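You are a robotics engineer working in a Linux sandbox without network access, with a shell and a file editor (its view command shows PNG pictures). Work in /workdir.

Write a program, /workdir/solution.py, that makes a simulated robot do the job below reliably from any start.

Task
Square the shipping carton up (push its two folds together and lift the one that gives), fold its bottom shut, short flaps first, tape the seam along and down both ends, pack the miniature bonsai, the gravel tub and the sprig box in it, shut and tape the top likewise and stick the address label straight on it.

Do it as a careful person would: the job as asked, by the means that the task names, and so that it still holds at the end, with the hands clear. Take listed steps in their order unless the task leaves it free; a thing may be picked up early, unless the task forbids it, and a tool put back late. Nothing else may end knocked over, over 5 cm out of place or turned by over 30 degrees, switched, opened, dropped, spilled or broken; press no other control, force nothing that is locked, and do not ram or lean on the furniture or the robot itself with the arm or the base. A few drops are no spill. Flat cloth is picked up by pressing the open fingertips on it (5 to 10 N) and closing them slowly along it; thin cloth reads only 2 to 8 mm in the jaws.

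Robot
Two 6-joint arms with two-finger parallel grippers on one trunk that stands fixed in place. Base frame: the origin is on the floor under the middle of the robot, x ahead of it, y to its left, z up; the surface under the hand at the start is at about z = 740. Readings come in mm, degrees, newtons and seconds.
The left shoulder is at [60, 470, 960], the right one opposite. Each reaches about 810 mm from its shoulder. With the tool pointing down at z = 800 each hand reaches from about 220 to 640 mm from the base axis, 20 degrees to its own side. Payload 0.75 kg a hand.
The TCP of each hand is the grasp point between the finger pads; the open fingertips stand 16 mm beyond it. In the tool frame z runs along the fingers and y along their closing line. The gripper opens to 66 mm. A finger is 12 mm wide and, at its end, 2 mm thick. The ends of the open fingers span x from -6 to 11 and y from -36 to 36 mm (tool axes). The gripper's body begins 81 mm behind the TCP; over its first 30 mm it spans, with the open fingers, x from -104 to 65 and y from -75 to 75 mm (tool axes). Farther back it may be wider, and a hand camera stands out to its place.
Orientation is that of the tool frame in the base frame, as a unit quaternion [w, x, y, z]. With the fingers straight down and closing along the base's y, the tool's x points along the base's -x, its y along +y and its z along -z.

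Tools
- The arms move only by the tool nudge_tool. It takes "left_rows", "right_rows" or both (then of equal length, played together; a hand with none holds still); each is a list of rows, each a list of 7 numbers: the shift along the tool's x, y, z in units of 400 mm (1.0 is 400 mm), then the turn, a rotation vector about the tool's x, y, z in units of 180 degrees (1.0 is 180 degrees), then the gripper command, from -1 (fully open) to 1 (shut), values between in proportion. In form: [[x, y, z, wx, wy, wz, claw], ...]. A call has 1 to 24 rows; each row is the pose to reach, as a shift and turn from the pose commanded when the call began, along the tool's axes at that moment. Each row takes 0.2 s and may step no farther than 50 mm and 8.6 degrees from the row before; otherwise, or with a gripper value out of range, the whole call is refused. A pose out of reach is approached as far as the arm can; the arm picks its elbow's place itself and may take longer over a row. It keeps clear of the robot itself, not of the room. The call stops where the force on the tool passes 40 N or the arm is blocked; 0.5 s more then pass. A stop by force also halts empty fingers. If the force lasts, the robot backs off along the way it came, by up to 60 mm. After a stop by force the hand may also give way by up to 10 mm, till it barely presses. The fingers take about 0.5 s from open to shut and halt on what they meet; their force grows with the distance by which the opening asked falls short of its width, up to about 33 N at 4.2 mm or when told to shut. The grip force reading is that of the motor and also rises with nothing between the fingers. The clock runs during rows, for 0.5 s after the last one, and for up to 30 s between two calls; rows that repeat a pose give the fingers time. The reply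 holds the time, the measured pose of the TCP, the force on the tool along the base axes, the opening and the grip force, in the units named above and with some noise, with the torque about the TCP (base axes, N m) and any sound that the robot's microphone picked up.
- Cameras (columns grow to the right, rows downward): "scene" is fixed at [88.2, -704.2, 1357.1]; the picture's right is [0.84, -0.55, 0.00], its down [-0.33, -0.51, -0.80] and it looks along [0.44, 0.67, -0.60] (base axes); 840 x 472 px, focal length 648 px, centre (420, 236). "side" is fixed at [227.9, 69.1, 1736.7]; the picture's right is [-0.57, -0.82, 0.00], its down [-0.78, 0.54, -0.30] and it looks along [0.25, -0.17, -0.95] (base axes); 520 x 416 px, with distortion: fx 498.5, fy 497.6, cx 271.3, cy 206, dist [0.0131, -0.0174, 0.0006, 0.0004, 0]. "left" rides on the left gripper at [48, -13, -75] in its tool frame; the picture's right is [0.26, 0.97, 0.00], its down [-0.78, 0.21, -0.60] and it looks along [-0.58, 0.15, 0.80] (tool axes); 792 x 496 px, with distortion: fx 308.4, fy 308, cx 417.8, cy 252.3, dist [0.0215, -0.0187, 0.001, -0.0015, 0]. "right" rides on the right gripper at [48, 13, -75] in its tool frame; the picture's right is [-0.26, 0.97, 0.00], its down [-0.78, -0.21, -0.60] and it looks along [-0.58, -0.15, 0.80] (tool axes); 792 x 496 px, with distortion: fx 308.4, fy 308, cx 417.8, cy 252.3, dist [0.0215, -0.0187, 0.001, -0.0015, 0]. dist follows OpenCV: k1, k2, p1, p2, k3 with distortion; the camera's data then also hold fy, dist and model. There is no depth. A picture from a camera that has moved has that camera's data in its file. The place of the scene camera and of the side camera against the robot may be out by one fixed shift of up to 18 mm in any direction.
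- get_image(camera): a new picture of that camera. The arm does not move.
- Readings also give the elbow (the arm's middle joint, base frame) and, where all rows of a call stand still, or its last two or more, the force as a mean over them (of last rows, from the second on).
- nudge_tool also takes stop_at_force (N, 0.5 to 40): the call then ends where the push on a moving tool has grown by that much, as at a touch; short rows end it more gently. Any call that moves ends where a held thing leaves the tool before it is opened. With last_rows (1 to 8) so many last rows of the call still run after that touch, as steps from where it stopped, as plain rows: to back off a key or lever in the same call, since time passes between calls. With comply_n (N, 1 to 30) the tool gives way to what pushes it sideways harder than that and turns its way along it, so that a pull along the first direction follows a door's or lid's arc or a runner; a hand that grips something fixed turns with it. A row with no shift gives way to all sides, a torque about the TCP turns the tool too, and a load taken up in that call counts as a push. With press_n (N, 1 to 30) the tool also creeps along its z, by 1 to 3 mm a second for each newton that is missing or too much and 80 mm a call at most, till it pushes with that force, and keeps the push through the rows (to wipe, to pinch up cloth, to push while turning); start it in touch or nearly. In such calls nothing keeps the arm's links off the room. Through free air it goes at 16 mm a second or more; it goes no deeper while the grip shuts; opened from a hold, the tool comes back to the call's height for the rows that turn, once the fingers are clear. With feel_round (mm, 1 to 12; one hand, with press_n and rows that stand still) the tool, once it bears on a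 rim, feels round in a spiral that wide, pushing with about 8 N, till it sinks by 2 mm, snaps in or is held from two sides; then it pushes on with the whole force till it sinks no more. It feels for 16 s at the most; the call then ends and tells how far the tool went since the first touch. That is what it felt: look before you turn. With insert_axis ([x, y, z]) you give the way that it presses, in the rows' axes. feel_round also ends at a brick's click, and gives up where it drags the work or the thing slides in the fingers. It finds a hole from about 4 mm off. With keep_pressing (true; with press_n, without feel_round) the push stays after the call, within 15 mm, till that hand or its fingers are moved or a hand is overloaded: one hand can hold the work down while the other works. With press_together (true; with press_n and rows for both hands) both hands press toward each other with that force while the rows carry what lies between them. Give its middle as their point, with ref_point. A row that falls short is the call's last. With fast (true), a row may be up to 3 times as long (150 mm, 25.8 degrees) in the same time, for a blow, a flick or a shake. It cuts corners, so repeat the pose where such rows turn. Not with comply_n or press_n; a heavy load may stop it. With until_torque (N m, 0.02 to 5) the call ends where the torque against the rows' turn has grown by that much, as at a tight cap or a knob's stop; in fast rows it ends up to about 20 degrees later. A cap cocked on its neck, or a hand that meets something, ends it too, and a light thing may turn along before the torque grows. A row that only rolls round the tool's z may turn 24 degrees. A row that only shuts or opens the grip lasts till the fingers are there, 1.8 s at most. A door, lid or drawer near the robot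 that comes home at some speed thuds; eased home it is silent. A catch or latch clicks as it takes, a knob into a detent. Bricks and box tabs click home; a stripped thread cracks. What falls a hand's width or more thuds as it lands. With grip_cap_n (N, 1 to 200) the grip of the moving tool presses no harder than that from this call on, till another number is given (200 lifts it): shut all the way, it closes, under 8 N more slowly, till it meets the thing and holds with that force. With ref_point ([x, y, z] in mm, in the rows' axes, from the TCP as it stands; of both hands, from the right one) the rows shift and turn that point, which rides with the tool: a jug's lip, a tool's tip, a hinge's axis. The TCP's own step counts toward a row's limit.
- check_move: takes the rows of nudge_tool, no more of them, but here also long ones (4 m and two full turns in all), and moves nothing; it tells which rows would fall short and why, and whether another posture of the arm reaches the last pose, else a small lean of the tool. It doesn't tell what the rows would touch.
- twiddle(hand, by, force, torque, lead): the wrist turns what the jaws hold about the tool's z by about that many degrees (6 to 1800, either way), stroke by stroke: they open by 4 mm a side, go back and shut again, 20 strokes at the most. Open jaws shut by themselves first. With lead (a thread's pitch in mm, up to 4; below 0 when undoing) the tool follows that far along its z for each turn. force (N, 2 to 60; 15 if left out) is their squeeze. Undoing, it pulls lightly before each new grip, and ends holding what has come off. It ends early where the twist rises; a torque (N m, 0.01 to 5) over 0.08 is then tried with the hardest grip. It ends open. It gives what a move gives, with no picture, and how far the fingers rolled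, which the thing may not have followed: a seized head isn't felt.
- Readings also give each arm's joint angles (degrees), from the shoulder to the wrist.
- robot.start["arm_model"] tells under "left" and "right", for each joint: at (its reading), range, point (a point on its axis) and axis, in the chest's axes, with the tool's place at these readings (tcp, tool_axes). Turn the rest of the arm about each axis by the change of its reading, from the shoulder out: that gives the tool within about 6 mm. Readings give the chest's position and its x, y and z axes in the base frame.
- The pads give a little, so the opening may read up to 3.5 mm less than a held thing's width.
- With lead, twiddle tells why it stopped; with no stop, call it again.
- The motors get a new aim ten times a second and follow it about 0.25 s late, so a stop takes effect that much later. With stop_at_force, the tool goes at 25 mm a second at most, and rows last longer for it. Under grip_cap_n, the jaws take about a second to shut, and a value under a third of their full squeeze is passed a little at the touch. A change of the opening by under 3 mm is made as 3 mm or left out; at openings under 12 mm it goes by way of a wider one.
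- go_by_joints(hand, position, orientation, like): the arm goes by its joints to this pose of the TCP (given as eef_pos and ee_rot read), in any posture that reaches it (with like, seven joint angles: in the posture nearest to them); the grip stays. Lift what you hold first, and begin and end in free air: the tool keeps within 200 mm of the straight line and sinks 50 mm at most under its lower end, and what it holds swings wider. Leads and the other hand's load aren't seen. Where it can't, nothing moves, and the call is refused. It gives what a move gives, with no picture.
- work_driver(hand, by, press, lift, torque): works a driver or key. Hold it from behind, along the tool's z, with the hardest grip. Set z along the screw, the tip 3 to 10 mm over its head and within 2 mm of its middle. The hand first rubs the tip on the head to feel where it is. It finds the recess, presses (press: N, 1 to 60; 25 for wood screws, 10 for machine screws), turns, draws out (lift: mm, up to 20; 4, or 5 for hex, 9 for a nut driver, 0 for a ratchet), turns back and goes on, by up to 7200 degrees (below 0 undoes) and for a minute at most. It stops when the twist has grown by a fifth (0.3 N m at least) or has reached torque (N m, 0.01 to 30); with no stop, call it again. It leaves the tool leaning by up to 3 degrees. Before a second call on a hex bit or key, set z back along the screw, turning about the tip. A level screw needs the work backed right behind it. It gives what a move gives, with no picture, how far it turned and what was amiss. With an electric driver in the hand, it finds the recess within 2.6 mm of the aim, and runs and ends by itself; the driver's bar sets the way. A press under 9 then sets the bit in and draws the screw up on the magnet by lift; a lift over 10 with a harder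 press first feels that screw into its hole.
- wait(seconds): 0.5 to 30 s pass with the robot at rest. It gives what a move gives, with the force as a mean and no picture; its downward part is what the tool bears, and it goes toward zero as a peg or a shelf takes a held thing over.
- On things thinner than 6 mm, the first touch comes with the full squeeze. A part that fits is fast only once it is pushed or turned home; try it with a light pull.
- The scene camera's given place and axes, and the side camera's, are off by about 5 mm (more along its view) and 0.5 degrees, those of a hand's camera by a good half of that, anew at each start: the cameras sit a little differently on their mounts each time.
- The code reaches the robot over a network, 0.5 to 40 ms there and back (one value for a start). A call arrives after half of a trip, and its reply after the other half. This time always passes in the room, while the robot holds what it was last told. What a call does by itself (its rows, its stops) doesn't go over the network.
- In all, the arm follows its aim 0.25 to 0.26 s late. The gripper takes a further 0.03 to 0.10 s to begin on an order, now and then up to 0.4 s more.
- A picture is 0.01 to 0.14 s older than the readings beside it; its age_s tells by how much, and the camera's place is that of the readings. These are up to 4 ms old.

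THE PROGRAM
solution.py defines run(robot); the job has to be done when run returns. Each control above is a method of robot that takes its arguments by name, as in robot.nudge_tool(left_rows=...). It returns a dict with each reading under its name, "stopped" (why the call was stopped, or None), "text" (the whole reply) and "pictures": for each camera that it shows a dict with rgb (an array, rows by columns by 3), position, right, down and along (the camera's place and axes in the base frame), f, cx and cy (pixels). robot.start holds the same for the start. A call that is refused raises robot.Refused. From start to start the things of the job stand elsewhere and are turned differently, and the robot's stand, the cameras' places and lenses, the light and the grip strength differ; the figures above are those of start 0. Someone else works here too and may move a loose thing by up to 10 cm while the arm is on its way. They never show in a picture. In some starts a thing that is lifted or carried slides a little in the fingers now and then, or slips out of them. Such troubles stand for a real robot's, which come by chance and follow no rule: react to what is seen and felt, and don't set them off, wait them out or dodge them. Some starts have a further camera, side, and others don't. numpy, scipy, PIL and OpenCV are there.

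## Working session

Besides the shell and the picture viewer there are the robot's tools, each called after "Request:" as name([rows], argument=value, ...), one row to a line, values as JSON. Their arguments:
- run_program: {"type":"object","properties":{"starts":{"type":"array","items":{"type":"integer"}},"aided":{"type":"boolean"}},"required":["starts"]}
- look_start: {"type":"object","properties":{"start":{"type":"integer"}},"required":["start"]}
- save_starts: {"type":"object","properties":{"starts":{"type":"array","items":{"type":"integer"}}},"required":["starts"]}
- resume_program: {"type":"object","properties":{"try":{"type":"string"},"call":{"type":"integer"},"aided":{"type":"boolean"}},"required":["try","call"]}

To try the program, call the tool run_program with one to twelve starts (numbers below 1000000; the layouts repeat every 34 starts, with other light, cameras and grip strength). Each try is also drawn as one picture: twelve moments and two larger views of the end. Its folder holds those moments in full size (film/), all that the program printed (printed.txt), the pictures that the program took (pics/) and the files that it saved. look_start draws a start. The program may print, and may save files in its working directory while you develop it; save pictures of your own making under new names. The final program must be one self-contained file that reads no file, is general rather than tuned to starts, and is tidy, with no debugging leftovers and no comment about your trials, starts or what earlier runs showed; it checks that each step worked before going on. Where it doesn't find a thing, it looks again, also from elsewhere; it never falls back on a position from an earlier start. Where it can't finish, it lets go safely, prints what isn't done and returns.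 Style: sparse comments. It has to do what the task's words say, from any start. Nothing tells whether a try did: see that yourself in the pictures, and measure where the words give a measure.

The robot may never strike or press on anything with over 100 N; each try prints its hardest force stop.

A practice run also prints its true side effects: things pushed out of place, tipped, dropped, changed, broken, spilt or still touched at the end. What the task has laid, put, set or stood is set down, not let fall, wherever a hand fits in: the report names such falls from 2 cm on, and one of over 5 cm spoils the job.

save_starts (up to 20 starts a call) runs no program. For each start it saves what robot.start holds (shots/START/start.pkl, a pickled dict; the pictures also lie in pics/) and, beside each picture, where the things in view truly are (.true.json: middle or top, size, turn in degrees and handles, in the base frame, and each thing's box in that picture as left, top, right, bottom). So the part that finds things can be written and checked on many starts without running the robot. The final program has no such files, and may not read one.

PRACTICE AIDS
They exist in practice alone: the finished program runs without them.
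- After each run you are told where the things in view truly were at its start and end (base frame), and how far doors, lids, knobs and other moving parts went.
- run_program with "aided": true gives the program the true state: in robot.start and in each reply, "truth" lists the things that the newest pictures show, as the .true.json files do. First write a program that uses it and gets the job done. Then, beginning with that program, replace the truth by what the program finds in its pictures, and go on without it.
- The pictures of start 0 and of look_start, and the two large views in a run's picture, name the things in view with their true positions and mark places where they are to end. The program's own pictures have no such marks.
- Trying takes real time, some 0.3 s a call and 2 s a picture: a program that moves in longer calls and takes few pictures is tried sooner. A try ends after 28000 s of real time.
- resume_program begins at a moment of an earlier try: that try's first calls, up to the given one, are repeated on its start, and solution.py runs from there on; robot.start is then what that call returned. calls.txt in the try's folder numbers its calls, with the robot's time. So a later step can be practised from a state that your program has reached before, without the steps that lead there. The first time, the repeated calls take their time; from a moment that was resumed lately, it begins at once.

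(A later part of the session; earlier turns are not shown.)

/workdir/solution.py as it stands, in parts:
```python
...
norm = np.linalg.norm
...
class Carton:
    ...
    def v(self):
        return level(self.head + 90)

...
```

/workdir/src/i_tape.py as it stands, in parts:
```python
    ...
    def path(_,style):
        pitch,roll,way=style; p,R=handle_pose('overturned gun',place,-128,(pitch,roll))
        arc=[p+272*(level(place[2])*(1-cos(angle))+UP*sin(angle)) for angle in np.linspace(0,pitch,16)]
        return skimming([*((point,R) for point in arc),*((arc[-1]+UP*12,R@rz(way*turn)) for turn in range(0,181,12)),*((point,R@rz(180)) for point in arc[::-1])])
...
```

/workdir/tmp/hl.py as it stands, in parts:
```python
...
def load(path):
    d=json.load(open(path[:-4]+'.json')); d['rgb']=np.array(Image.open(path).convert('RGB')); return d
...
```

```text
truly, at the end (base frame, mm): shipping carton middle [432.0, -122.0, 797.0], turned -49.0 degrees; miniature bonsai middle [386.0, -179.0, 788.0], turned 49.0 degrees; shipping carton inside top [375.0, -172.0, 748.0], turned -49.0 degrees; gravel tub middle [429.0, -229.0, 778.0], turned -176.0 degrees; sprig box middle [331.0, -126.0, 765.0], turned -50.0 degrees; address label middle [355.0, -182.0, 855.0], turned -139.0 degrees; shipping carton right top flap middle [423.0, -228.0, 849.0], turned to 90.0 degrees (shut 90.0, open 0.0); shipping carton back top flap middle [346.0, -198.0, 853.0], turned to 90.3 degrees (shut 90.0, open 0.0); shipping carton back wall middle [317.0, -224.0, 797.0], turned to 90.4 degrees (shut 90.0, open 0.0); shipping carton right wall middle [449.0, -257.0, 797.0], turned to 89.6 degrees (shut 90.0, open 0.0); shipping carton front top flap middle [404.0, -147.0, 853.0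], turned to 90.2 degrees (shut 90.0, open 0.0); red tape gun middle [509.0, -480.0, 769.0], turned 12.0 degrees; shipping carton left top flap middle [326.0, -117.0, 849.0], turned to 90.0 degrees (shut 90.0, open 0.0); shipping carton back bottom flap middle [346.0, -198.0, 742.0], turned to 90.0 degrees (shut 90.0, open 0.0); shipping carton front bottom flap middle [404.0, -147.0, 742.0], turned to 90.0 degrees (shut 90.0, open 0.0); shipping carton left wall middle [301.0, -89.0, 797.0], turned to 89.6 degrees (shut 90.0, open 0.0)
truly, parts that move: shipping carton left bottom flap turns from 90 (shut) to 0 (open) degrees: 0 at the start, 0 to 141.3 on the way, 89.7 at the end; shipping carton front bottom flap turns from 90 (shut) to 0 (open) degrees: 0 at the start, -2.9 to 90.3 on the way, 90 at the end; shipping carton left wall turns from 90 (shut) to 0 (open) degrees: 2 at the start, 2 to 134.6 on the way, 89.6 at the end; shipping carton back bottom flap turns from 90 (shut) to 0 (open) degrees: 0 at the start, -6.3 to 90.3 on the way, 90 at the end; shipping carton left top flap turns from 90 (shut) to 0 (open) degrees: 0 at the start, 0 to 141.3 on the way, 90 at the end; shipping carton front top flap turns from 90 (shut) to 0 (open) degrees: 0 at the start, -45.8 to 90.3 on the way, 90.2 at the end; shipping carton back wall turns from 90 (shut) to 0 (open) degrees: 178 at the start, 45.4 to 178 on the way, 90.4 at the end; shipping carton back top flap turns from 90 (shut) to 0 (open) degrees: 0 at the start, -45.1 to 90.3 on the way, 90.3 at the end
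The carton is packed, taped and labelled.

start 325: the program ran to its end; ended at 1455 s after 1156 calls; force stops 0; side effects: none; picture: runs/148_start325/film.png
truly, at the start (base frame, mm): shipping carton middle [379.0, -149.0, 742.0], turned -91.0 degrees; miniature bonsai middle [410.0, 76.0, 783.0], turned 73.0 degrees; shipping carton inside top [330.0, -148.0, 818.0], turned -91.0 degrees; gravel tub middle [343.0, 211.0, 771.0], turned -37.0 degrees; sprig box middle [312.0, 47.0, 757.0], turned -175.0 degrees; address label middle [599.0, 128.0, 815.0], turned -83.0 degrees; shipping carton left bottom flap middle [290.0, -113.0, 748.0], turned to 0.0 degrees (shut 90.0, open 0.0); shipping carton front bottom flap middle [286.0, -148.0, 742.0], turned to 0.0 degrees (shut 90.0, open 0.0); shipping carton left wall middle [380.0, -114.0, 748.0], turned to 2.0 degrees (shut 90.0, open 0.0); shipping carton back bottom flap middle [284.0, -298.0, 751.0], turned to 0.0 degrees (shut 90.0, open 0.0); shipping carton back wall middle [378.0, -299.0, 751.0], turned to 178.0 degrees (shut 90.0, open 0.0); shipping carton right bottom flap middle [288.0, -333.0, 744.0], turned to -0.0 degrees (shut 90.0, open 0.0); label feeder middle [625.0, 131.0, 777.0], turned -83.0 degrees; shipping carton right wall middle [378.0, -334.0, 744.0], turned to 2.0 degrees (shut 90.0, open 0.0); shipping carton left top flap middle [470.0, -114.0, 748.0], turned to 0.0 degrees (shut 90.0, open 0.0); shipping carton front top flap middle [473.0, -150.0, 742.0], turned to 0.0 degrees (shut 90.0, open 0.0)
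truly, at the end (base frame, mm): shipping carton middle [436.0, -117.0, 797.0], turned -49.0 degrees; miniature bonsai middle [386.0, -176.0, 788.0], turned -104.0 degrees; shipping carton inside top [378.0, -167.0, 748.0], turned -49.0 degrees; sprig box middle [336.0, -123.0, 765.0], turned -49.0 degrees; address label middle [364.0, -179.0, 855.0], turned -138.0 degrees; shipping carton right top flap middle [427.0, -224.0, 849.0], turned to 90.0 degrees (shut 90.0, open 0.0); shipping carton back top flap middle [350.0, -194.0, 853.0], turned to 90.3 degrees (shut 90.0, open 0.0); shipping carton back wall middle [321.0, -219.0, 797.0], turned to 90.6 degrees (shut 90.0, open 0.0); red tape gun middle [442.0, -496.0, 769.0], turned 8.0 degrees; shipping carton right wall middle [452.0, -252.0, 797.0], turned to 89.4 degrees (shut 90.0, open 0.0); shipping carton front top flap middle [408.0, -142.0, 853.0], turned to 90.2 degrees (shut 90.0, open 0.0); shipping carton left top flap middle [331.0, -112.0, 849.0], turned to 90.0 degrees (shut 90.0, open 0.0); shipping carton back bottom flap middle [350.0, -194.0, 742.0], turned to 90.0 degrees (shut 90.0, open 0.0); shipping carton front bottom flap middle [408.0, -142.0, 742.0], turned to 90.0 degrees (shut 90.0, open 0.0); shipping carton left wall middle [305.0, -84.0, 797.0], turned to 89.4 degrees (shut 90.0, open 0.0); shipping carton left bottom flap middle [331.0, -112.0, 745.0], turned to 89.7 degrees (shut 90.0, open 0.0)
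truly, parts that move: shipping carton left bottom flap turns from 90 (shut) to 0 (open) degrees: 0 at the start, 0 to 141.4 on the way, 89.7 at the end; shipping carton front bottom flap turns from 90 (shut) to 0 (open) degrees: 0 at the start, -4.4 to 90.3 on the way, 90 at the end; shipping carton left wall turns from 90 (shut) to 0 (open) degrees: 2 at the start, 2 to 135 on the way, 89.4 at the end; shipping carton back bottom flap turns from 90 (shut) to 0 (open) degrees: 0 at the start, -6.6 to 90.3 on the way, 90 at the end; shipping carton back wall turns from 90 (shut) to 0 (open) degrees: 178 at the start, 45 to 178 on the way, 90.6 at the end; shipping carton right bottom flap turns from 90 (shut) to 0 (open) degrees: -0 at the start, -1.5 to 140.9 on the way, 89.7 at the end; shipping carton right wall turns from 90 (shut) to 0 (open) degrees: 2 at the start, 2 to 135 on the way, 89.4 at the end; shipping carton left top flap turns from 90 (shut) to 0 (open) degrees: 0 at the start, 0 to 140.9 on the way, 90 at the end
Trouble in the step "tape the bottom": stopped in row 2 (left hand): the held thing left the tool; the commanded pose is now the measured one
Trouble in the step "pack the sprig box": the sprig box has slipped out
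The carton is packed, taped and labelled.

start 326: the program ran to its end; ended at 1313 s after 1060 calls; force stops 0; side effects: none; picture: runs/148_start326/film.png
truly, at the start (base frame, mm): shipping carton middle [399.0, -115.0, 742.0], turned -92.0 degrees; miniature bonsai middle [368.0, 59.0, 783.0], turned 160.0 degrees; shipping carton inside top [349.0, -114.0, 818.0], turned -92.0 degrees; gravel tub middle [308.0, 211.0, 771.0], turned 143.0 degrees; sprig box middle [483.0, 254.0, 757.0], turned 20.0 degrees; address label middle [588.0, 173.0, 815.0], turned -88.0 degrees; shipping carton left bottom flap middle [310.0, -77.0, 748.0], turned to 0.0 degrees (shut 90.0, open 0.0); shipping carton left wall middle [400.0, -80.0, 748.0], turned to 2.0 degrees (shut 90.0, open 0.0); shipping carton front bottom flap middle [305.0, -112.0, 742.0], turned to 0.0 degrees (shut 90.0, open 0.0); shipping carton left top flap middle [490.0, -83.0, 748.0], turned to 0.0 degrees (shut 90.0, open 0.0); shipping carton back bottom flap middle [301.0, -262.0, 751.0], turned to 0.0 degrees (shut 90.0, open 0.0); shipping carton front top flap middle [493.0, -118.0, 742.0], turned to 0.0 degrees (shut 90.0, open 0.0); shipping carton back wall middle [394.0, -265.0, 751.0], turned to 178.0 degrees (shut 90.0, open 0.0); shipping carton right bottom flap middle [303.0, -297.0, 744.0], turned to -0.0 degrees (shut 90.0, open 0.0); shipping carton right wall middle [393.0, -300.0, 744.0], turned to 2.0 degrees (shut 90.0, open 0.0); shipping carton back top flap middle [488.0, -268.0, 751.0], turned to 0.0 degrees (shut 90.0, open 0.0)
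truly, at the end (base frame, mm): shipping carton middle [433.0, -118.0, 797.0], turned -48.0 degrees; miniature bonsai middle [386.0, -176.0, 788.0], turned -5.0 degrees; shipping carton inside top [376.0, -169.0, 748.0], turned -48.0 degrees; gravel tub middle [431.0, -228.0, 778.0], turned -94.0 degrees; sprig box middle [334.0, -124.0, 765.0], turned -50.0 degrees; address label middle [359.0, -183.0, 855.0], turned -139.0 degrees; shipping carton right top flap middle [425.0, -225.0, 849.0], turned to 89.9 degrees (shut 90.0, open 0.0); shipping carton back top flap middle [348.0, -196.0, 853.0], turned to 90.3 degrees (shut 90.0, open 0.0); shipping carton back wall middle [319.0, -221.0, 797.0], turned to 90.6 degrees (shut 90.0, open 0.0); shipping carton right wall middle [451.0, -253.0, 797.0], turned to 89.4 degrees (shut 90.0, open 0.0); red tape gun middle [451.0, -544.0, 769.0], turned 18.0 degrees; shipping carton front top flap middle [405.0, -143.0, 853.0], turned to 90.2 degrees (shut 90.0, open 0.0); shipping carton left top flap middle [328.0, -114.0, 849.0], turned to 90.0 degrees (shut 90.0, open 0.0); shipping carton back bottom flap middle [348.0, -196.0, 742.0], turned to 90.0 degrees (shut 90.0, open 0.0); shipping carton front bottom flap middle [405.0, -143.0, 742.0], turned to 90.0 degrees (shut 90.0, open 0.0); shipping carton left wall middle [302.0, -86.0, 797.0], turned to 89.4 degrees (shut 90.0, open 0.0)
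truly, parts that move: shipping carton left bottom flap turns from 90 (shut) to 0 (open) degrees: 0 at the start, -0.2 to 141.2 on the way, 89.7 at the end; shipping carton left wall turns from 90 (shut) to 0 (open) degrees: 2 at the start, 2 to 134.1 on the way, 89.4 at the end; shipping carton front bottom flap turns from 90 (shut) to 0 (open) degrees: 0 at the start, -4.3 to 90.3 on the way, 90 at the end; shipping carton left top flap turns from 90 (shut) to 0 (open) degrees: 0 at the start, -4.4 to 141.3 on the way, 90 at the end; shipping carton back bottom flap turns from 90 (shut) to 0 (open) degrees: 0 at the start, -5 to 90.3 on the way, 90 at the end; shipping carton front top flap turns from 90 (shut) to 0 (open) degrees: 0 at the start, -44.5 to 90.3 on the way, 90.2 at the end; shipping carton back wall turns from 90 (shut) to 0 (open) degrees: 178 at the start, 45.9 to 178 on the way, 90.6 at the end; shipping carton right bottom flap turns from 90 (shut) to 0 (open) degrees: -0 at the start, -3.6 to 141.3 on the way, 89.7 at the end
The carton is packed, taped and labelled.

start 327: the program ran to its end; ended at 1429 s after 1136 calls; force stops 0; side effects: none; picture: runs/148_start327/film.png
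truly, at the start (base frame, mm): shipping carton middle [356.0, -76.0, 742.0], turned -74.0 degrees; miniature bonsai middle [344.0, 296.0, 783.0], turned 24.0 degrees; shipping carton inside top [308.0, -89.0, 818.0], turned -74.0 degrees; gravel tub middle [379.0, 194.0, 771.0], turned -120.0 degrees; sprig box middle [469.0, 278.0, 757.0], turned 100.0 degrees; address label middle [562.0, 233.0, 815.0], turned -82.0 degrees; shipping carton left wall middle [347.0, -42.0, 748.0], turned to 2.0 degrees (shut 90.0, open 0.0); shipping carton left bottom flap middle [260.0, -67.0, 748.0], turned to 0.0 degrees (shut 90.0, open 0.0); shipping carton front bottom flap middle [266.0, -101.0, 742.0], turned to 0.0 degrees (shut 90.0, open 0.0); shipping carton left top flap middle [433.0, -17.0, 748.0], turned to 0.0 degrees (shut 90.0, open 0.0); shipping carton front top flap middle [446.0, -50.0, 742.0], turned to 0.0 degrees (shut 90.0, open 0.0); shipping carton back wall middle [397.0, -220.0, 751.0], turned to 178.0 degrees (shut 90.0, open 0.0); shipping carton back bottom flap middle [307.0, -246.0, 751.0], turned to 0.0 degrees (shut 90.0, open 0.0); shipping carton back top flap middle [487.0, -194.0, 751.0], turned to 0.0 degrees (shut 90.0, open 0.0); shipping carton right bottom flap middle [320.0, -278.0, 744.0], turned to -0.0 degrees (shut 90.0, open 0.0)
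truly, at the end (base frame, mm): miniature bonsai middle [393.0, -184.0, 788.0], turned 180.0 degrees; shipping carton inside top [378.0, -172.0, 748.0], turned -49.0 degrees; gravel tub middle [434.0, -231.0, 778.0], turned 41.0 degrees; sprig box middle [337.0, -130.0, 765.0], turned 130.0 degrees; address label middle [363.0, -187.0, 855.0], turned -139.0 degrees; shipping carton right top flap middle [427.0, -228.0, 849.0], turned to 90.0 degrees (shut 90.0, open 0.0); shipping carton back top flap middle [350.0, -199.0, 853.0], turned to 90.3 degrees (shut 90.0, open 0.0); red tape gun middle [439.0, -489.0, 769.0], turned 10.0 degrees; shipping carton back wall middle [321.0, -224.0, 797.0], turned to 90.5 degrees (shut 90.0, open 0.0); shipping carton right wall middle [452.0, -257.0, 797.0], turned to 89.5 degrees (shut 90.0, open 0.0); shipping carton front top flap middle [407.0, -147.0, 853.0], turned to 90.2 degrees (shut 90.0, open 0.0); shipping carton left top flap middle [330.0, -117.0, 849.0], turned to 90.0 degrees (shut 90.0, open 0.0); shipping carton back bottom flap middle [350.0, -199.0, 742.0], turned to 90.0 degrees (shut 90.0, open 0.0); shipping carton front bottom flap middle [407.0, -147.0, 742.0], turned to 90.0 degrees (shut 90.0, open 0.0); shipping carton left wall middle [304.0, -89.0, 797.0], turned to 89.5 degrees (shut 90.0, open 0.0); label feeder middle [588.0, 236.0, 777.0], turned -82.0 degrees
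truly, parts that move: shipping carton left wall turns from 90 (shut) to 0 (open) degrees: 2 at the start, 2 to 134.9 on the way, 89.5 at the end; shipping carton left bottom flap turns from 90 (shut) to 0 (open) degrees: 0 at the start, 0 to 141.4 on the way, 89.7 at the end; shipping carton front bottom flap turns from 90 (shut) to 0 (open) degrees: 0 at the start, -3.2 to 90.3 on the way, 90 at the end; shipping carton left top flap turns from 90 (shut) to 0 (open) degrees: 0 at the start, 0 to 141.2 on the way, 90 at the end; shipping carton front top flap turns from 90 (shut) to 0 (open) degrees: 0 at the start, -44.9 to 90.3 on the way, 90.2 at the end; shipping carton back wall turns from 90 (shut) to 0 (open) degrees: 178 at the start, 45.1 to 178 on the way, 90.5 at the end; shipping carton back bottom flap turns from 90 (shut) to 0 (open) degrees: 0 at the start, -6.1 to 90.3 on the way, 90 at the end; shipping carton back top flap turns from 90 (shut) to 0 (open) degrees: 0 at the start, -45.3 to 90.3 on the way, 90.3 at the end
Trouble in the step "tape the bottom": stopped in row 1 (left hand): the held thing left the tool; the commanded pose is now the measured one
The carton is packed, taped and labelled.

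start 328: the program ran to its end; ended at 1483 s after 1221 calls; force stops 0; side effects: none; picture: runs/148_start328/film.png
truly, at the start (base frame, mm): shipping carton middle [357.0, -119.0, 742.0], turned -101.0 degrees; miniature bonsai middle [310.0, 230.0, 783.0], turned -176.0 degrees; shipping carton inside top [308.0, -109.0, 818.0], turned -101.0 degrees; gravel tub middle [318.0, 88.0, 771.0], turned -7.0 degrees; sprig box middle [412.0, 191.0, 757.0], turned -7.0 degrees; address label middle [557.0, 115.0, 815.0], turned -105.0 degrees; shipping carton left wall middle [363.0, -84.0, 748.0], turned to 2.0 degrees (shut 90.0, open 0.0); shipping carton left bottom flap middle [275.0, -67.0, 748.0], turned to 0.0 degrees (shut 90.0, open 0.0); shipping carton front bottom flap middle [265.0, -101.0, 742.0], turned to 0.0 degrees (shut 90.0, open 0.0); shipping carton left top flap middle [452.0, -102.0, 748.0], turned to 0.0 degrees (shut 90.0, open 0.0); shipping carton front top flap middle [449.0, -137.0, 742.0], turned to 0.0 degrees (shut 90.0, open 0.0); shipping carton back wall middle [328.0, -266.0, 751.0], turned to 178.0 degrees (shut 90.0, open 0.0); shipping carton back bottom flap middle [236.0, -248.0, 751.0], turned to 0.0 degrees (shut 90.0, open 0.0); shipping carton back top flap middle [420.0, -284.0, 751.0], turned to 0.0 degrees (shut 90.0, open 0.0); label feeder middle [582.0, 108.0, 777.0], turned -105.0 degrees; leaflet middle [720.0, -235.0, 873.0], turned -95.0 degrees
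truly, at the end (base frame, mm): shipping carton middle [438.0, -119.0, 797.0], turned -49.0 degrees; miniature bonsai middle [394.0, -181.0, 788.0], turned -72.0 degrees; shipping carton inside top [380.0, -169.0, 748.0], turned -49.0 degrees; gravel tub middle [435.0, -227.0, 778.0], turned 79.0 degrees; sprig box middle [338.0, -124.0, 765.0], turned -51.0 degrees; address label middle [363.0, -181.0, 855.0], turned -139.0 degrees; shipping carton right top flap middle [428.0, -225.0, 849.0], turned to 90.0 degrees (shut 90.0, open 0.0); shipping carton back top flap middle [351.0, -195.0, 853.0], turned to 90.3 degrees (shut 90.0, open 0.0); shipping carton back wall middle [322.0, -220.0, 797.0], turned to 90.4 degrees (shut 90.0, open 0.0); shipping carton right wall middle [453.0, -254.0, 797.0], turned to 89.6 degrees (shut 90.0, open 0.0); red tape gun middle [405.0, -579.0, 769.0], turned 18.0 degrees; shipping carton front top flap middle [409.0, -144.0, 853.0], turned to 90.2 degrees (shut 90.0, open 0.0); shipping carton left top flap middle [332.0, -113.0, 849.0], turned to 90.0 degrees (shut 90.0, open 0.0); shipping carton back bottom flap middle [351.0, -195.0, 742.0], turned to 90.0 degrees (shut 90.0, open 0.0); shipping carton front bottom flap middle [409.0, -144.0, 742.0], turned to 90.0 degrees (shut 90.0, open 0.0); shipping carton left wall middle [307.0, -85.0, 797.0], turned to 89.6 degrees (shut 90.0, open 0.0)
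truly, parts that move: shipping carton left wall turns from 90 (shut) to 0 (open) degrees: 2 at the start, 2 to 135 on the way, 89.6 at the end; shipping carton left bottom flap turns from 90 (shut) to 0 (open) degrees: 0 at the start, 0 to 140.9 on the way, 89.7 at the end; shipping carton front bottom flap turns from 90 (shut) to 0 (open) degrees: 0 at the start, -3.6 to 90.3 on the way, 90 at the end; shipping carton left top flap turns from 90 (shut) to 0 (open) degrees: 0 at the start, 0 to 140.8 on the way, 90 at the end; shipping carton front top flap turns from 90 (shut) to 0 (open) degrees: 0 at the start, -46.7 to 90.3 on the way, 90.2 at the end; shipping carton back wall turns from 90 (shut) to 0 (open) degrees: 178 at the start, 45 to 178 on the way, 90.4 at the end; shipping carton back bottom flap turns from 90 (shut) to 0 (open) degrees: 0 at the start, -5 to 90.3 on the way, 90 at the end; shipping carton back top flap turns from 90 (shut) to 0 (open) degrees: 0 at the start, -45.3 to 90.3 on the way, 90.3 at the end
Trouble in the step "tape the top": the tape did not take
The carton is packed, taped and labelled.

start 329: the program ran to its end; ended at 1339 s after 1062 calls; force stops 0; side effects: none; picture: runs/148_start329/film.png
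truly, at the start (base frame, mm): shipping carton middle [471.0, -132.0, 742.0], turned -77.0 degrees; miniature bonsai middle [326.0, 75.0, 783.0], turned -23.0 degrees; shipping carton inside top [423.0, -143.0, 818.0], turned -77.0 degrees; gravel tub middle [458.0, 290.0, 771.0], turned 137.0 degrees; sprig box middle [354.0, 254.0, 757.0], turned -112.0 degrees; address label middle [598.0, 164.0, 815.0], turned -89.0 degrees; shipping carton left bottom flap middle [376.0, -117.0, 748.0], turned to 0.0 degrees (shut 90.0, open 0.0); shipping carton front bottom flap middle [380.0, -153.0, 742.0], turned to 0.0 degrees (shut 90.0, open 0.0); shipping carton left wall middle [463.0, -97.0, 748.0], turned to 2.0 degrees (shut 90.0, open 0.0); shipping carton back bottom flap middle [413.0, -299.0, 751.0], turned to 0.0 degrees (shut 90.0, open 0.0); shipping carton back wall middle [505.0, -278.0, 751.0], turned to 178.0 degrees (shut 90.0, open 0.0); shipping carton left top flap middle [551.0, -77.0, 748.0], turned to 0.0 degrees (shut 90.0, open 0.0); shipping carton front top flap middle [563.0, -111.0, 742.0], turned to 0.0 degrees (shut 90.0, open 0.0); shipping carton back top flap middle [596.0, -257.0, 751.0], turned to 0.0 degrees (shut 90.0, open 0.0); label feeder middle [624.0, 165.0, 777.0], turned -89.0 degrees
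truly, at the end (base frame, mm): shipping carton middle [438.0, -124.0, 797.0], turned -50.0 degrees; miniature bonsai middle [392.0, -183.0, 788.0], turned 159.0 degrees; gravel tub middle [432.0, -233.0, 778.0], turned -72.0 degrees; sprig box middle [336.0, -127.0, 765.0], turned 129.0 degrees; address label middle [363.0, -183.0, 855.0], turned -140.0 degrees; shipping carton right top flap middle [428.0, -230.0, 849.0], turned to 90.0 degrees (shut 90.0, open 0.0); shipping carton back top flap middle [351.0, -199.0, 853.0], turned to 90.3 degrees (shut 90.0, open 0.0); shipping carton back wall middle [322.0, -224.0, 797.0], turned to 90.5 degrees (shut 90.0, open 0.0); shipping carton right wall middle [452.0, -259.0, 797.0], turned to 89.5 degrees (shut 90.0, open 0.0); red tape gun middle [499.0, -497.0, 769.0], turned -5.0 degrees; shipping carton front top flap middle [409.0, -148.0, 853.0], turned to 90.2 degrees (shut 90.0, open 0.0); shipping carton left top flap middle [333.0, -117.0, 849.0], turned to 90.0 degrees (shut 90.0, open 0.0); shipping carton back bottom flap middle [351.0, -199.0, 742.0], turned to 90.0 degrees (shut 90.0, open 0.0); shipping carton front bottom flap middle [409.0, -148.0, 742.0], turned to 90.0 degrees (shut 90.0, open 0.0); shipping carton left wall middle [308.0, -88.0, 797.0], turned to 89.5 degrees (shut 90.0, open 0.0); shipping carton left bottom flap middle [333.0, -117.0, 745.0], turned to 89.7 degrees (shut 90.0, open 0.0)
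truly, parts that move: shipping carton left bottom flap turns from 90 (shut) to 0 (open) degrees: 0 at the start, 0 to 141.6 on the way, 89.7 at the end; shipping carton front bottom flap turns from 90 (shut) to 0 (open) degrees: 0 at the start, -3.4 to 90.3 on the way, 90 at the end; shipping carton left wall turns from 90 (shut) to 0 (open) degrees: 2 at the start, 2 to 135 on the way, 89.5 at the end; shipping carton back bottom flap turns from 90 (shut) to 0 (open) degrees: 0 at the start, -6.3 to 90.3 on the way, 90 at the end; shipping carton back wall turns from 90 (shut) to 0 (open) degrees: 178 at the start, 45 to 178 on the way, 90.5 at the end; shipping carton left top flap turns from 90 (shut) to 0 (open) degrees: 0 at the start, -0.1 to 141.5 on the way, 90 at the end; shipping carton front top flap turns from 90 (shut) to 0 (open) degrees: 0 at the start, -45.1 to 90.3 on the way, 90.2 at the end; shipping carton back top flap turns from 90 (shut) to 0 (open) degrees: 0 at the start, -44.2 to 90.3 on the way, 90.3 at the end
Trouble in the step "pack the sprig box": stopped in row 5 (left hand): the held thing left the tool; the commanded pose is now the measured one
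The carton is packed, taped and labelled.

start 330: the program ran to its end; ended at 1577 s after 1340 calls; force stops 0; side effects: none; picture: runs/148_start330/film.png
truly, at the start (base frame, mm): shipping carton middle [405.0, -145.0, 742.0], turned -79.0 degrees; miniature bonsai middle [574.0, 261.0, 783.0], turned -52.0 degrees; shipping carton inside top [356.0, -154.0, 818.0], turned -79.0 degrees; gravel tub middle [466.0, 97.0, 771.0], turned -175.0 degrees; sprig box middle [371.0, 109.0, 757.0], turned 163.0 degrees; address label middle [585.0, 113.0, 815.0], turned -114.0 degrees; shipping carton back bottom flap middle [340.0, -309.0, 751.0], turned to 0.0 degrees (shut 90.0, open 0.0); shipping carton front bottom flap middle [313.0, -162.0, 742.0], turned to 0.0 degrees (shut 90.0, open 0.0); shipping carton left bottom flap middle [310.0, -127.0, 748.0], turned to 0.0 degrees (shut 90.0, open 0.0); shipping carton back wall middle [433.0, -292.0, 751.0], turned to 178.0 degrees (shut 90.0, open 0.0); shipping carton left wall middle [399.0, -110.0, 748.0], turned to 2.0 degrees (shut 90.0, open 0.0); shipping carton back top flap middle [525.0, -275.0, 751.0], turned to 0.0 degrees (shut 90.0, open 0.0); shipping carton front top flap middle [497.0, -128.0, 742.0], turned to 0.0 degrees (shut 90.0, open 0.0); shipping carton left top flap middle [487.0, -94.0, 748.0], turned to 0.0 degrees (shut 90.0, open 0.0); label feeder middle [608.0, 103.0, 777.0], turned -114.0 degrees; red tape gun middle [507.0, -479.0, 769.0], turned -2.0 degrees
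truly, at the end (base frame, mm): shipping carton middle [436.0, -98.0, 797.0], turned -46.0 degrees; miniature bonsai middle [394.0, -160.0, 788.0], turned 111.0 degrees; shipping carton inside top [381.0, -152.0, 748.0], turned -46.0 degrees; gravel tub middle [440.0, -206.0, 778.0], turned -15.0 degrees; sprig box middle [335.0, -112.0, 765.0], turned 133.0 degrees; address label middle [368.0, -167.0, 855.0], turned -134.0 degrees; shipping carton right top flap middle [433.0, -205.0, 849.0], turned to 90.0 degrees (shut 90.0, open 0.0); shipping carton back top flap middle [354.0, -179.0, 853.0], turned to 90.3 degrees (shut 90.0, open 0.0); shipping carton back wall middle [327.0, -206.0, 797.0], turned to 90.4 degrees (shut 90.0, open 0.0); shipping carton right wall middle [460.0, -232.0, 797.0], turned to 89.6 degrees (shut 90.0, open 0.0); red tape gun middle [515.0, -486.0, 769.0], turned -2.0 degrees; shipping carton front top flap middle [409.0, -125.0, 853.0], turned to 90.2 degrees (shut 90.0, open 0.0); shipping carton left top flap middle [330.0, -99.0, 849.0], turned to 90.0 degrees (shut 90.0, open 0.0); shipping carton back bottom flap middle [354.0, -179.0, 742.0], turned to 90.0 degrees (shut 90.0, open 0.0); shipping carton left wall middle [303.0, -72.0, 797.0], turned to 89.6 degrees (shut 90.0, open 0.0); shipping carton front bottom flap middle [409.0, -125.0, 742.0], turned to 90.0 degrees (shut 90.0, open 0.0)
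truly, parts that move: shipping carton back bottom flap turns from 90 (shut) to 0 (open) degrees: 0 at the start, -4.9 to 90.3 on the way, 90 at the end; shipping carton front bottom flap turns from 90 (shut) to 0 (open) degrees: 0 at the start, -2.1 to 90.3 on the way, 90 at the end; shipping carton left bottom flap turns from 90 (shut) to 0 (open) degrees: 0 at the start, 0 to 141.2 on the way, 89.7 at the end; shipping carton back wall turns from 90 (shut) to 0 (open) degrees: 178 at the start, 46.3 to 178 on the way, 90.4 at the end; shipping carton left wall turns from 90 (shut) to 0 (open) degrees: 2 at the start, 2 to 133.6 on the way, 89.6 at the end; shipping carton back top flap turns from 90 (shut) to 0 (open) degrees: 0 at the start, -44.7 to 90.3 on the way, 90.3 at the end; shipping carton front top flap turns from 90 (shut) to 0 (open) degrees: 0 at the start, -45 to 90.3 on the way, 90.2 at the end; shipping carton left top flap turns from 90 (shut) to 0 (open) degrees: 0 at the start, 0 to 141.5 on the way, 90 at the end
Trouble in the step "make room for the carton": the fingers met something on their way to the gravel tub
Trouble in the step "tape the top": the tape did not take
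The carton is packed, taped and labelled.
```

```bash
cd /workdir && cmp solution.py bak/final_148.py && cmp solution.py runs/148_start330/solution.py && echo same; cat tmp/ends.py; python3 tmp/ends.py 148; ls runs/148_start328/film
```

```text
same
# montage of the left and right hand cameras' best views of the carton's ends after the top is taped (unaided runs)
import cv2,glob,json,sys,numpy as np,os
rows=[]
for d in sorted(glob.glob(f'/workdir/runs/{sys.argv[1]}_start*')):
    P=sorted(glob.glob(d+'/pics/*.json'),key=lambda f:int(os.path.basename(f).split('_')[0]))
    # the last run of >=12 right pictures is the top stroke
    kinds=[os.path.basename(f).split('_')[1][0] for f in P]; s=''.join(kinds); k=s.rfind('r'*12)+12
    late=P[k:]; mid=np.array([380,-172,797.]); dd=np.array([np.cos(np.radians(-50)),np.sin(np.radians(-50)),0]); ims=[]
    for side in(-1,0,1):
        n=dd*side if side else np.array([0,0,1.]); m=mid+n*(113 if side else 57); best=None
        for f in late:
            c=json.load(open(f)); p=np.array(c['position']); v=m-p; z=v@c['along']
            if z<20: continue
            u=np.array([v@c['right'],v@c['down']])/z*c['f']+[c['cx'],c['cy']]
            if not(40<u[0]<2*c['cx']-60 and 30<u[1]<2*c['cy']-30): continue
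            sc=-v@n/np.linalg.norm(v)*min(1,c['f']/np.linalg.norm(v))
            if side==0 and not f.endswith('scene.json') and best: sc*=.5
            if best is None or sc>best[0]: best=(sc,f,u,c['f']/z)
        if best is None: ims.append(np.zeros((200,260,3),np.uint8)); continue
        _,f,u,s_=best; im=cv2.imread(f[:-4]+'png'); w,h=130*s_,100*s_
        M=np.array([[260/(2*w),0,-(u[0]-w)*260/(2*w)],[0,200/(2*h),-(u[1]-h)*200/(2*h)]]); ims.append(cv2.warpAffine(im,M,(260,200),flags=cv2.INTER_CUBIC))
    m=np.hstack(ims); cv2.putText(m,d.split('start')[1],(4,18),0,.6,(0,0,255),2); rows.append(m)
n=(len(rows)+1)//2; rows+=[rows[0]*0]*(2*n-len(rows)); cv2.imwrite('/workdir/tmp/m.png',np.hstack([np.vstack(rows[:n]),np.vstack(rows[n:])]))
00_0s.png
01_204s.png
02_389s.png
03_584s.png
04_790s.png
05_925s.png
06_1041s.png
07_1122s.png
08_1253s.png
09_1389s.png
10_1437s.png
11_1483s.png
```

View /workdir/tmp/m.png

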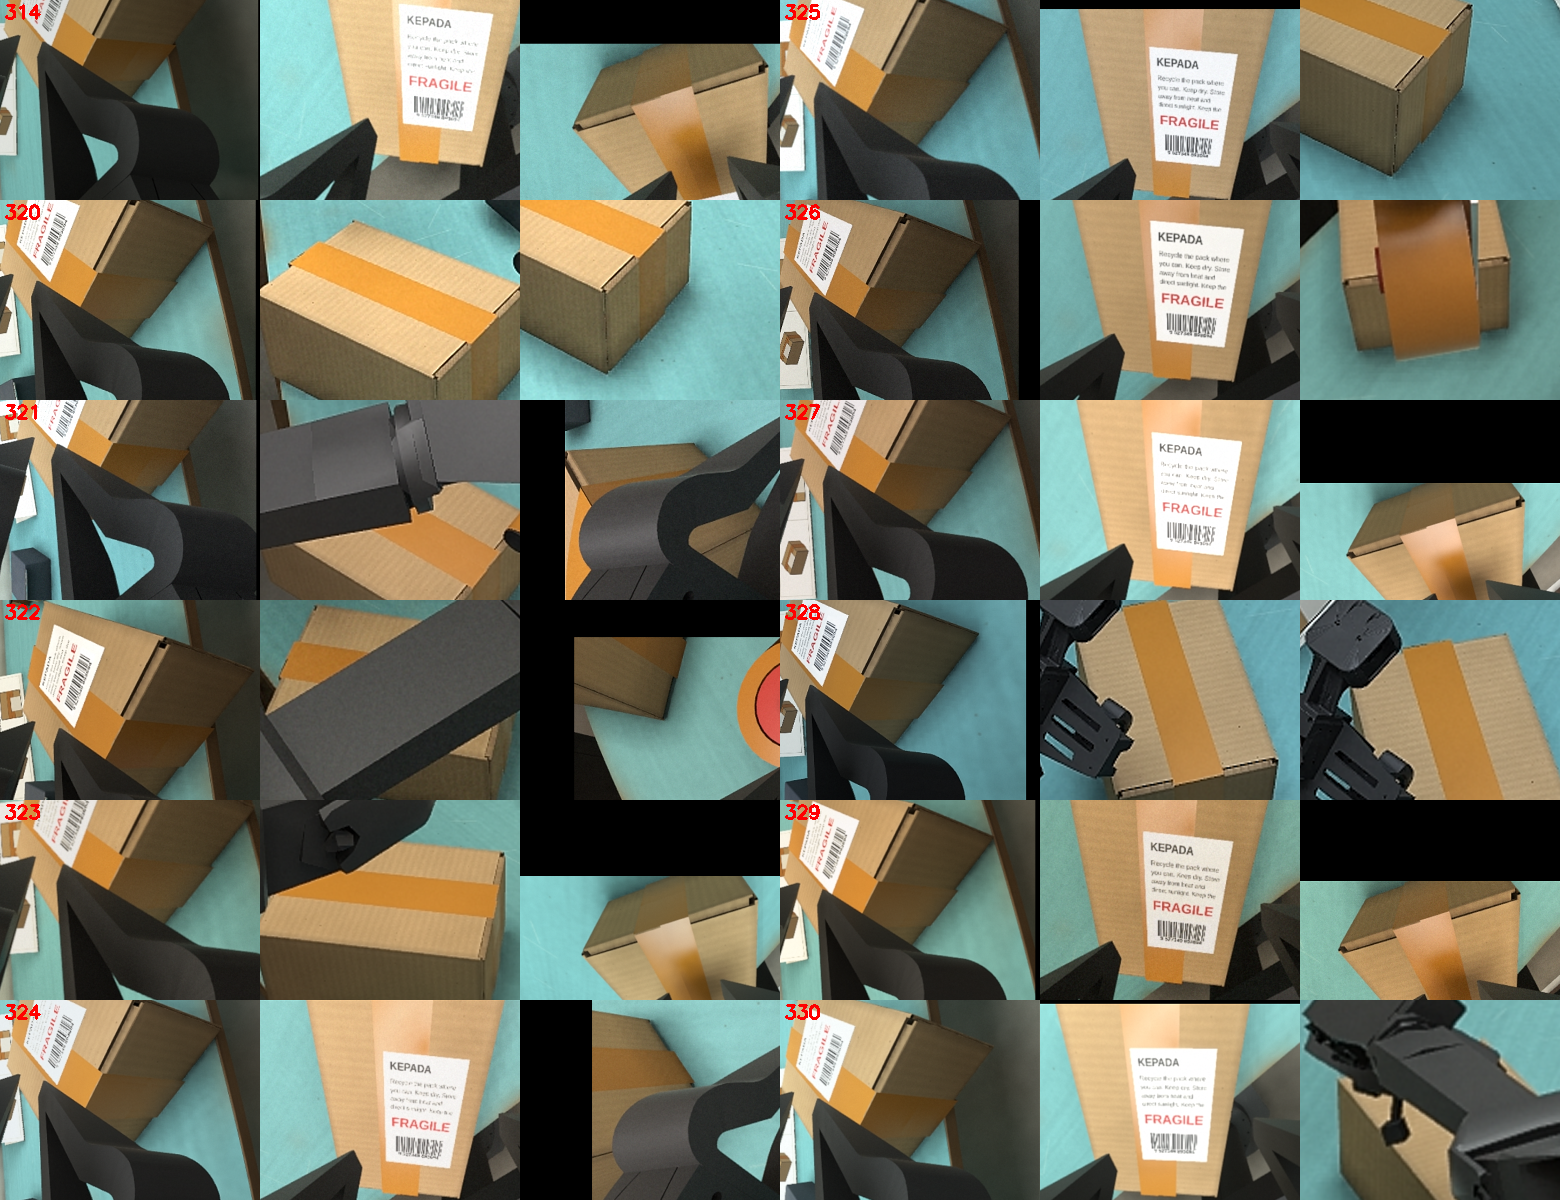

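```bash
cd /workdir && cat > tmp/far.py <<'E'
import cv2,glob,json,os,numpy as np
far=[];ins=[]
for d in sorted(glob.glob('runs/148_start*')):
    P=sorted(glob.glob(d+'/pics/*.json'),key=lambda f:int(os.path.basename(f).split('_')[0]))
    s=''.join(os.path.basename(f).split('_')[1][0] for f in P); k=s.rfind('slrrs')
    im=cv2.imread(P[k+3][:-4]+'png')[0:240,190:610]; im=np.uint8(255*(im/255.)**.7); cv2.putText(im,d[-3:],(4,18),0,.6,(0,0,255),2); far.append(im)
cv2.imwrite('tmp/m4.png',np.vstack([np.hstack(far[i:i+4]) for i in(0,4,8)]))
E
python3 tmp/far.py
```

```text
(no output)
```

View /workdir/tmp/m4.png

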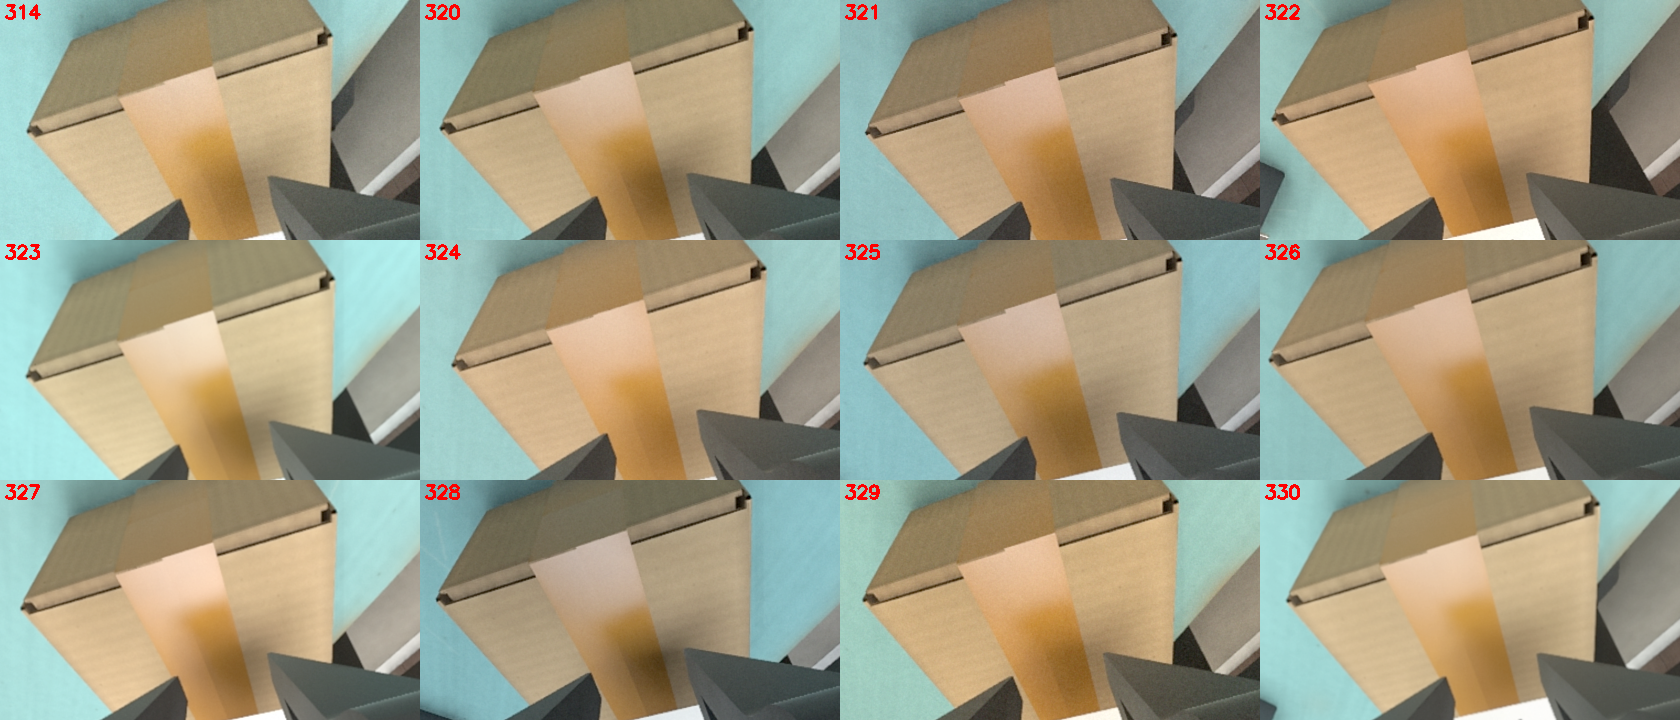

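View /workdir/runs/148_start323/film.png

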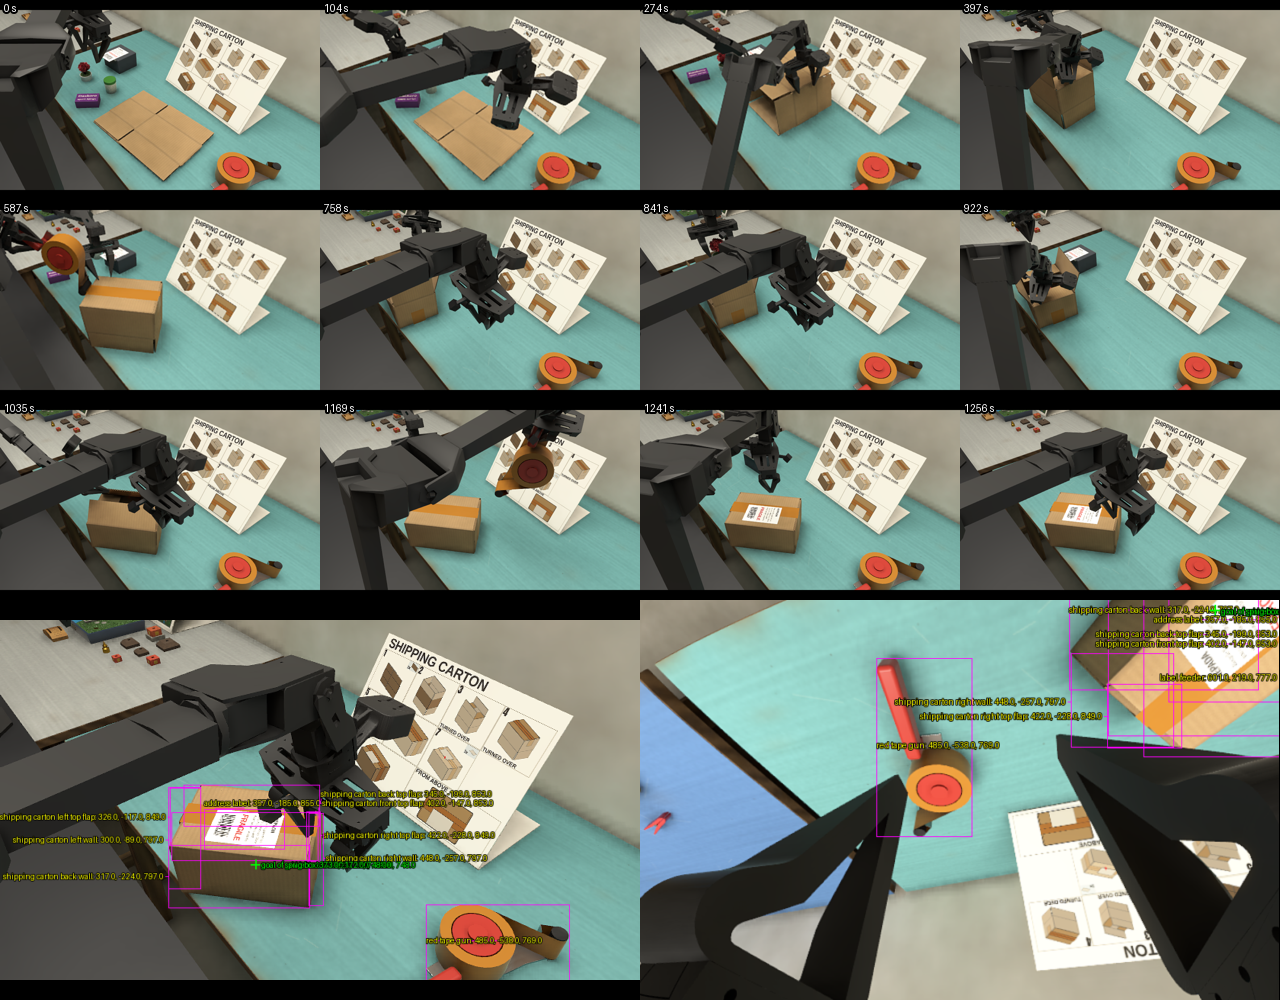

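View /workdir/runs/148_start325/film.png

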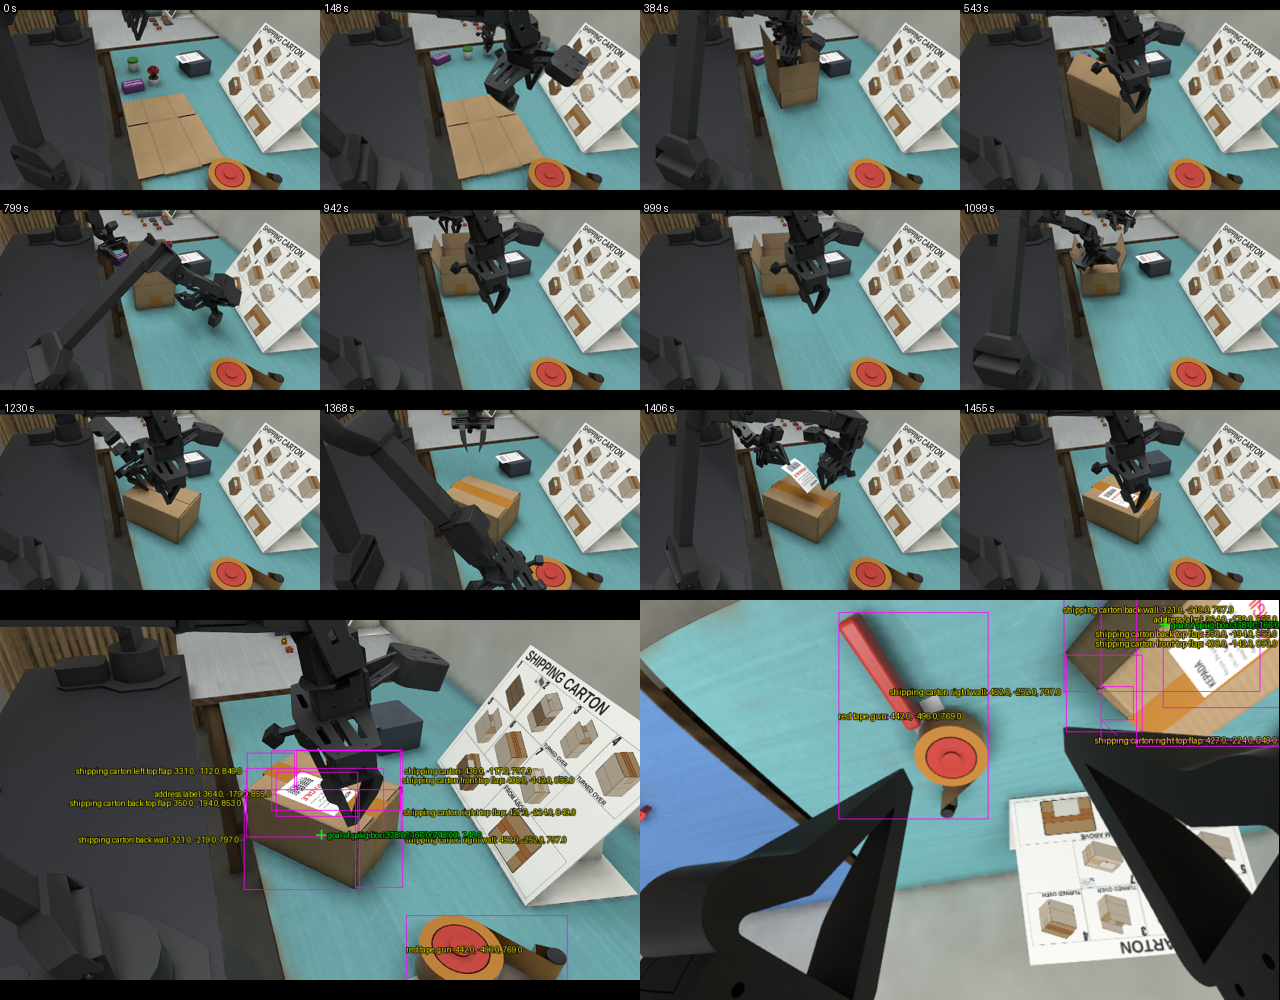

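```bash
cd /workdir && cat > tmp/ins.py <<'E'
import cv2,glob,json,os,numpy as np
rows=[]
for n in(323,325):
    P=sorted(glob.glob(f'runs/148_start{n}/pics/*.json'),key=lambda f:int(os.path.basename(f).split('_')[0])); keep=[]
    for f in P[int(len(P)*.55):int(len(P)*.85)]:
        c=json.load(open(f)); v=np.array([378,-170,780.])-c['position']; z=v@c['along']
        if f.endswith('scene.json') or z<50 or -v[2]/np.linalg.norm(v)<.88: continue
        u=np.array([v@c['right'],v@c['down']])/z*c['f']+[c['cx'],c['cy']]
        if not(100<u[0]<700 and 40<u[1]<380): continue
        im=cv2.imread(f[:-4]+'png'); im=cv2.getRectSubPix(im,(300,240),tuple(map(float,u))); im=np.uint8(255*(im/255.)**.7); cv2.putText(im,f'{n} '+os.path.basename(f)[:-5],(4,18),0,.6,(0,0,255),2); keep.append(im)
    print(n,len(keep)); keep=[keep[int(i)] for i in np.linspace(0,len(keep)-1,12)]; rows+=[np.hstack(keep[:6]),np.hstack(keep[6:])]
cv2.imwrite('tmp/m5.png',np.vstack(rows))
E
python3 tmp/ins.py; grep -nE "open\(|DBG|truth|pickle|\.save|imwrite|^import|^from" solution.py; grep -n "#" solution.py | head -30
```

```text
323 0
3:import re
4:from contextlib import suppress
5:from copy import copy
6:from functools import partial
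7:from itertools import product, takewhile
9:import cv2
10:import numpy as np
11:from scipy.spatial.transform import Rotation
32:# Geometry and kinematics
252:# Moving the soft arms
604:# Seeing
1102:# Finding things
1574:# Choosing where and how to work
1754:# Making room
2138:# Folding the flaps
2379:# Squaring the carton up
2709:# Taping
3160:# Turning the carton over
3258:# Packing
3430:# Labelling
3571:# The job
Traceback (most recent call last):
  File "/workdir/tmp/ins.py", line 11, in <module>
    print(n,len(keep)); keep=[keep[int(i)] for i in np.linspace(0,len(keep)-1,12)]; rows+=[np.hstack(keep[:6]),np.hstack(keep[6:])]
                              ~~~~^^^^^^^^
IndexError: list index out of range
```

View /workdir/tmp/m5.png

```text
The path /workdir/tmp/m5.png does not exist. Please provide a valid path.
```

```bash
cd /workdir && sed -i 's/<.88: continue/<.7: continue/; s/not(100<u\[0\]<700 and 40<u\[1\]<380)/not(30<u[0]<760 and 0<u[1]<490)/; s/(300,240),tuple/(300,240),tuple/' tmp/ins.py && python3 tmp/ins.py
```

```text
323 14
325 14
```

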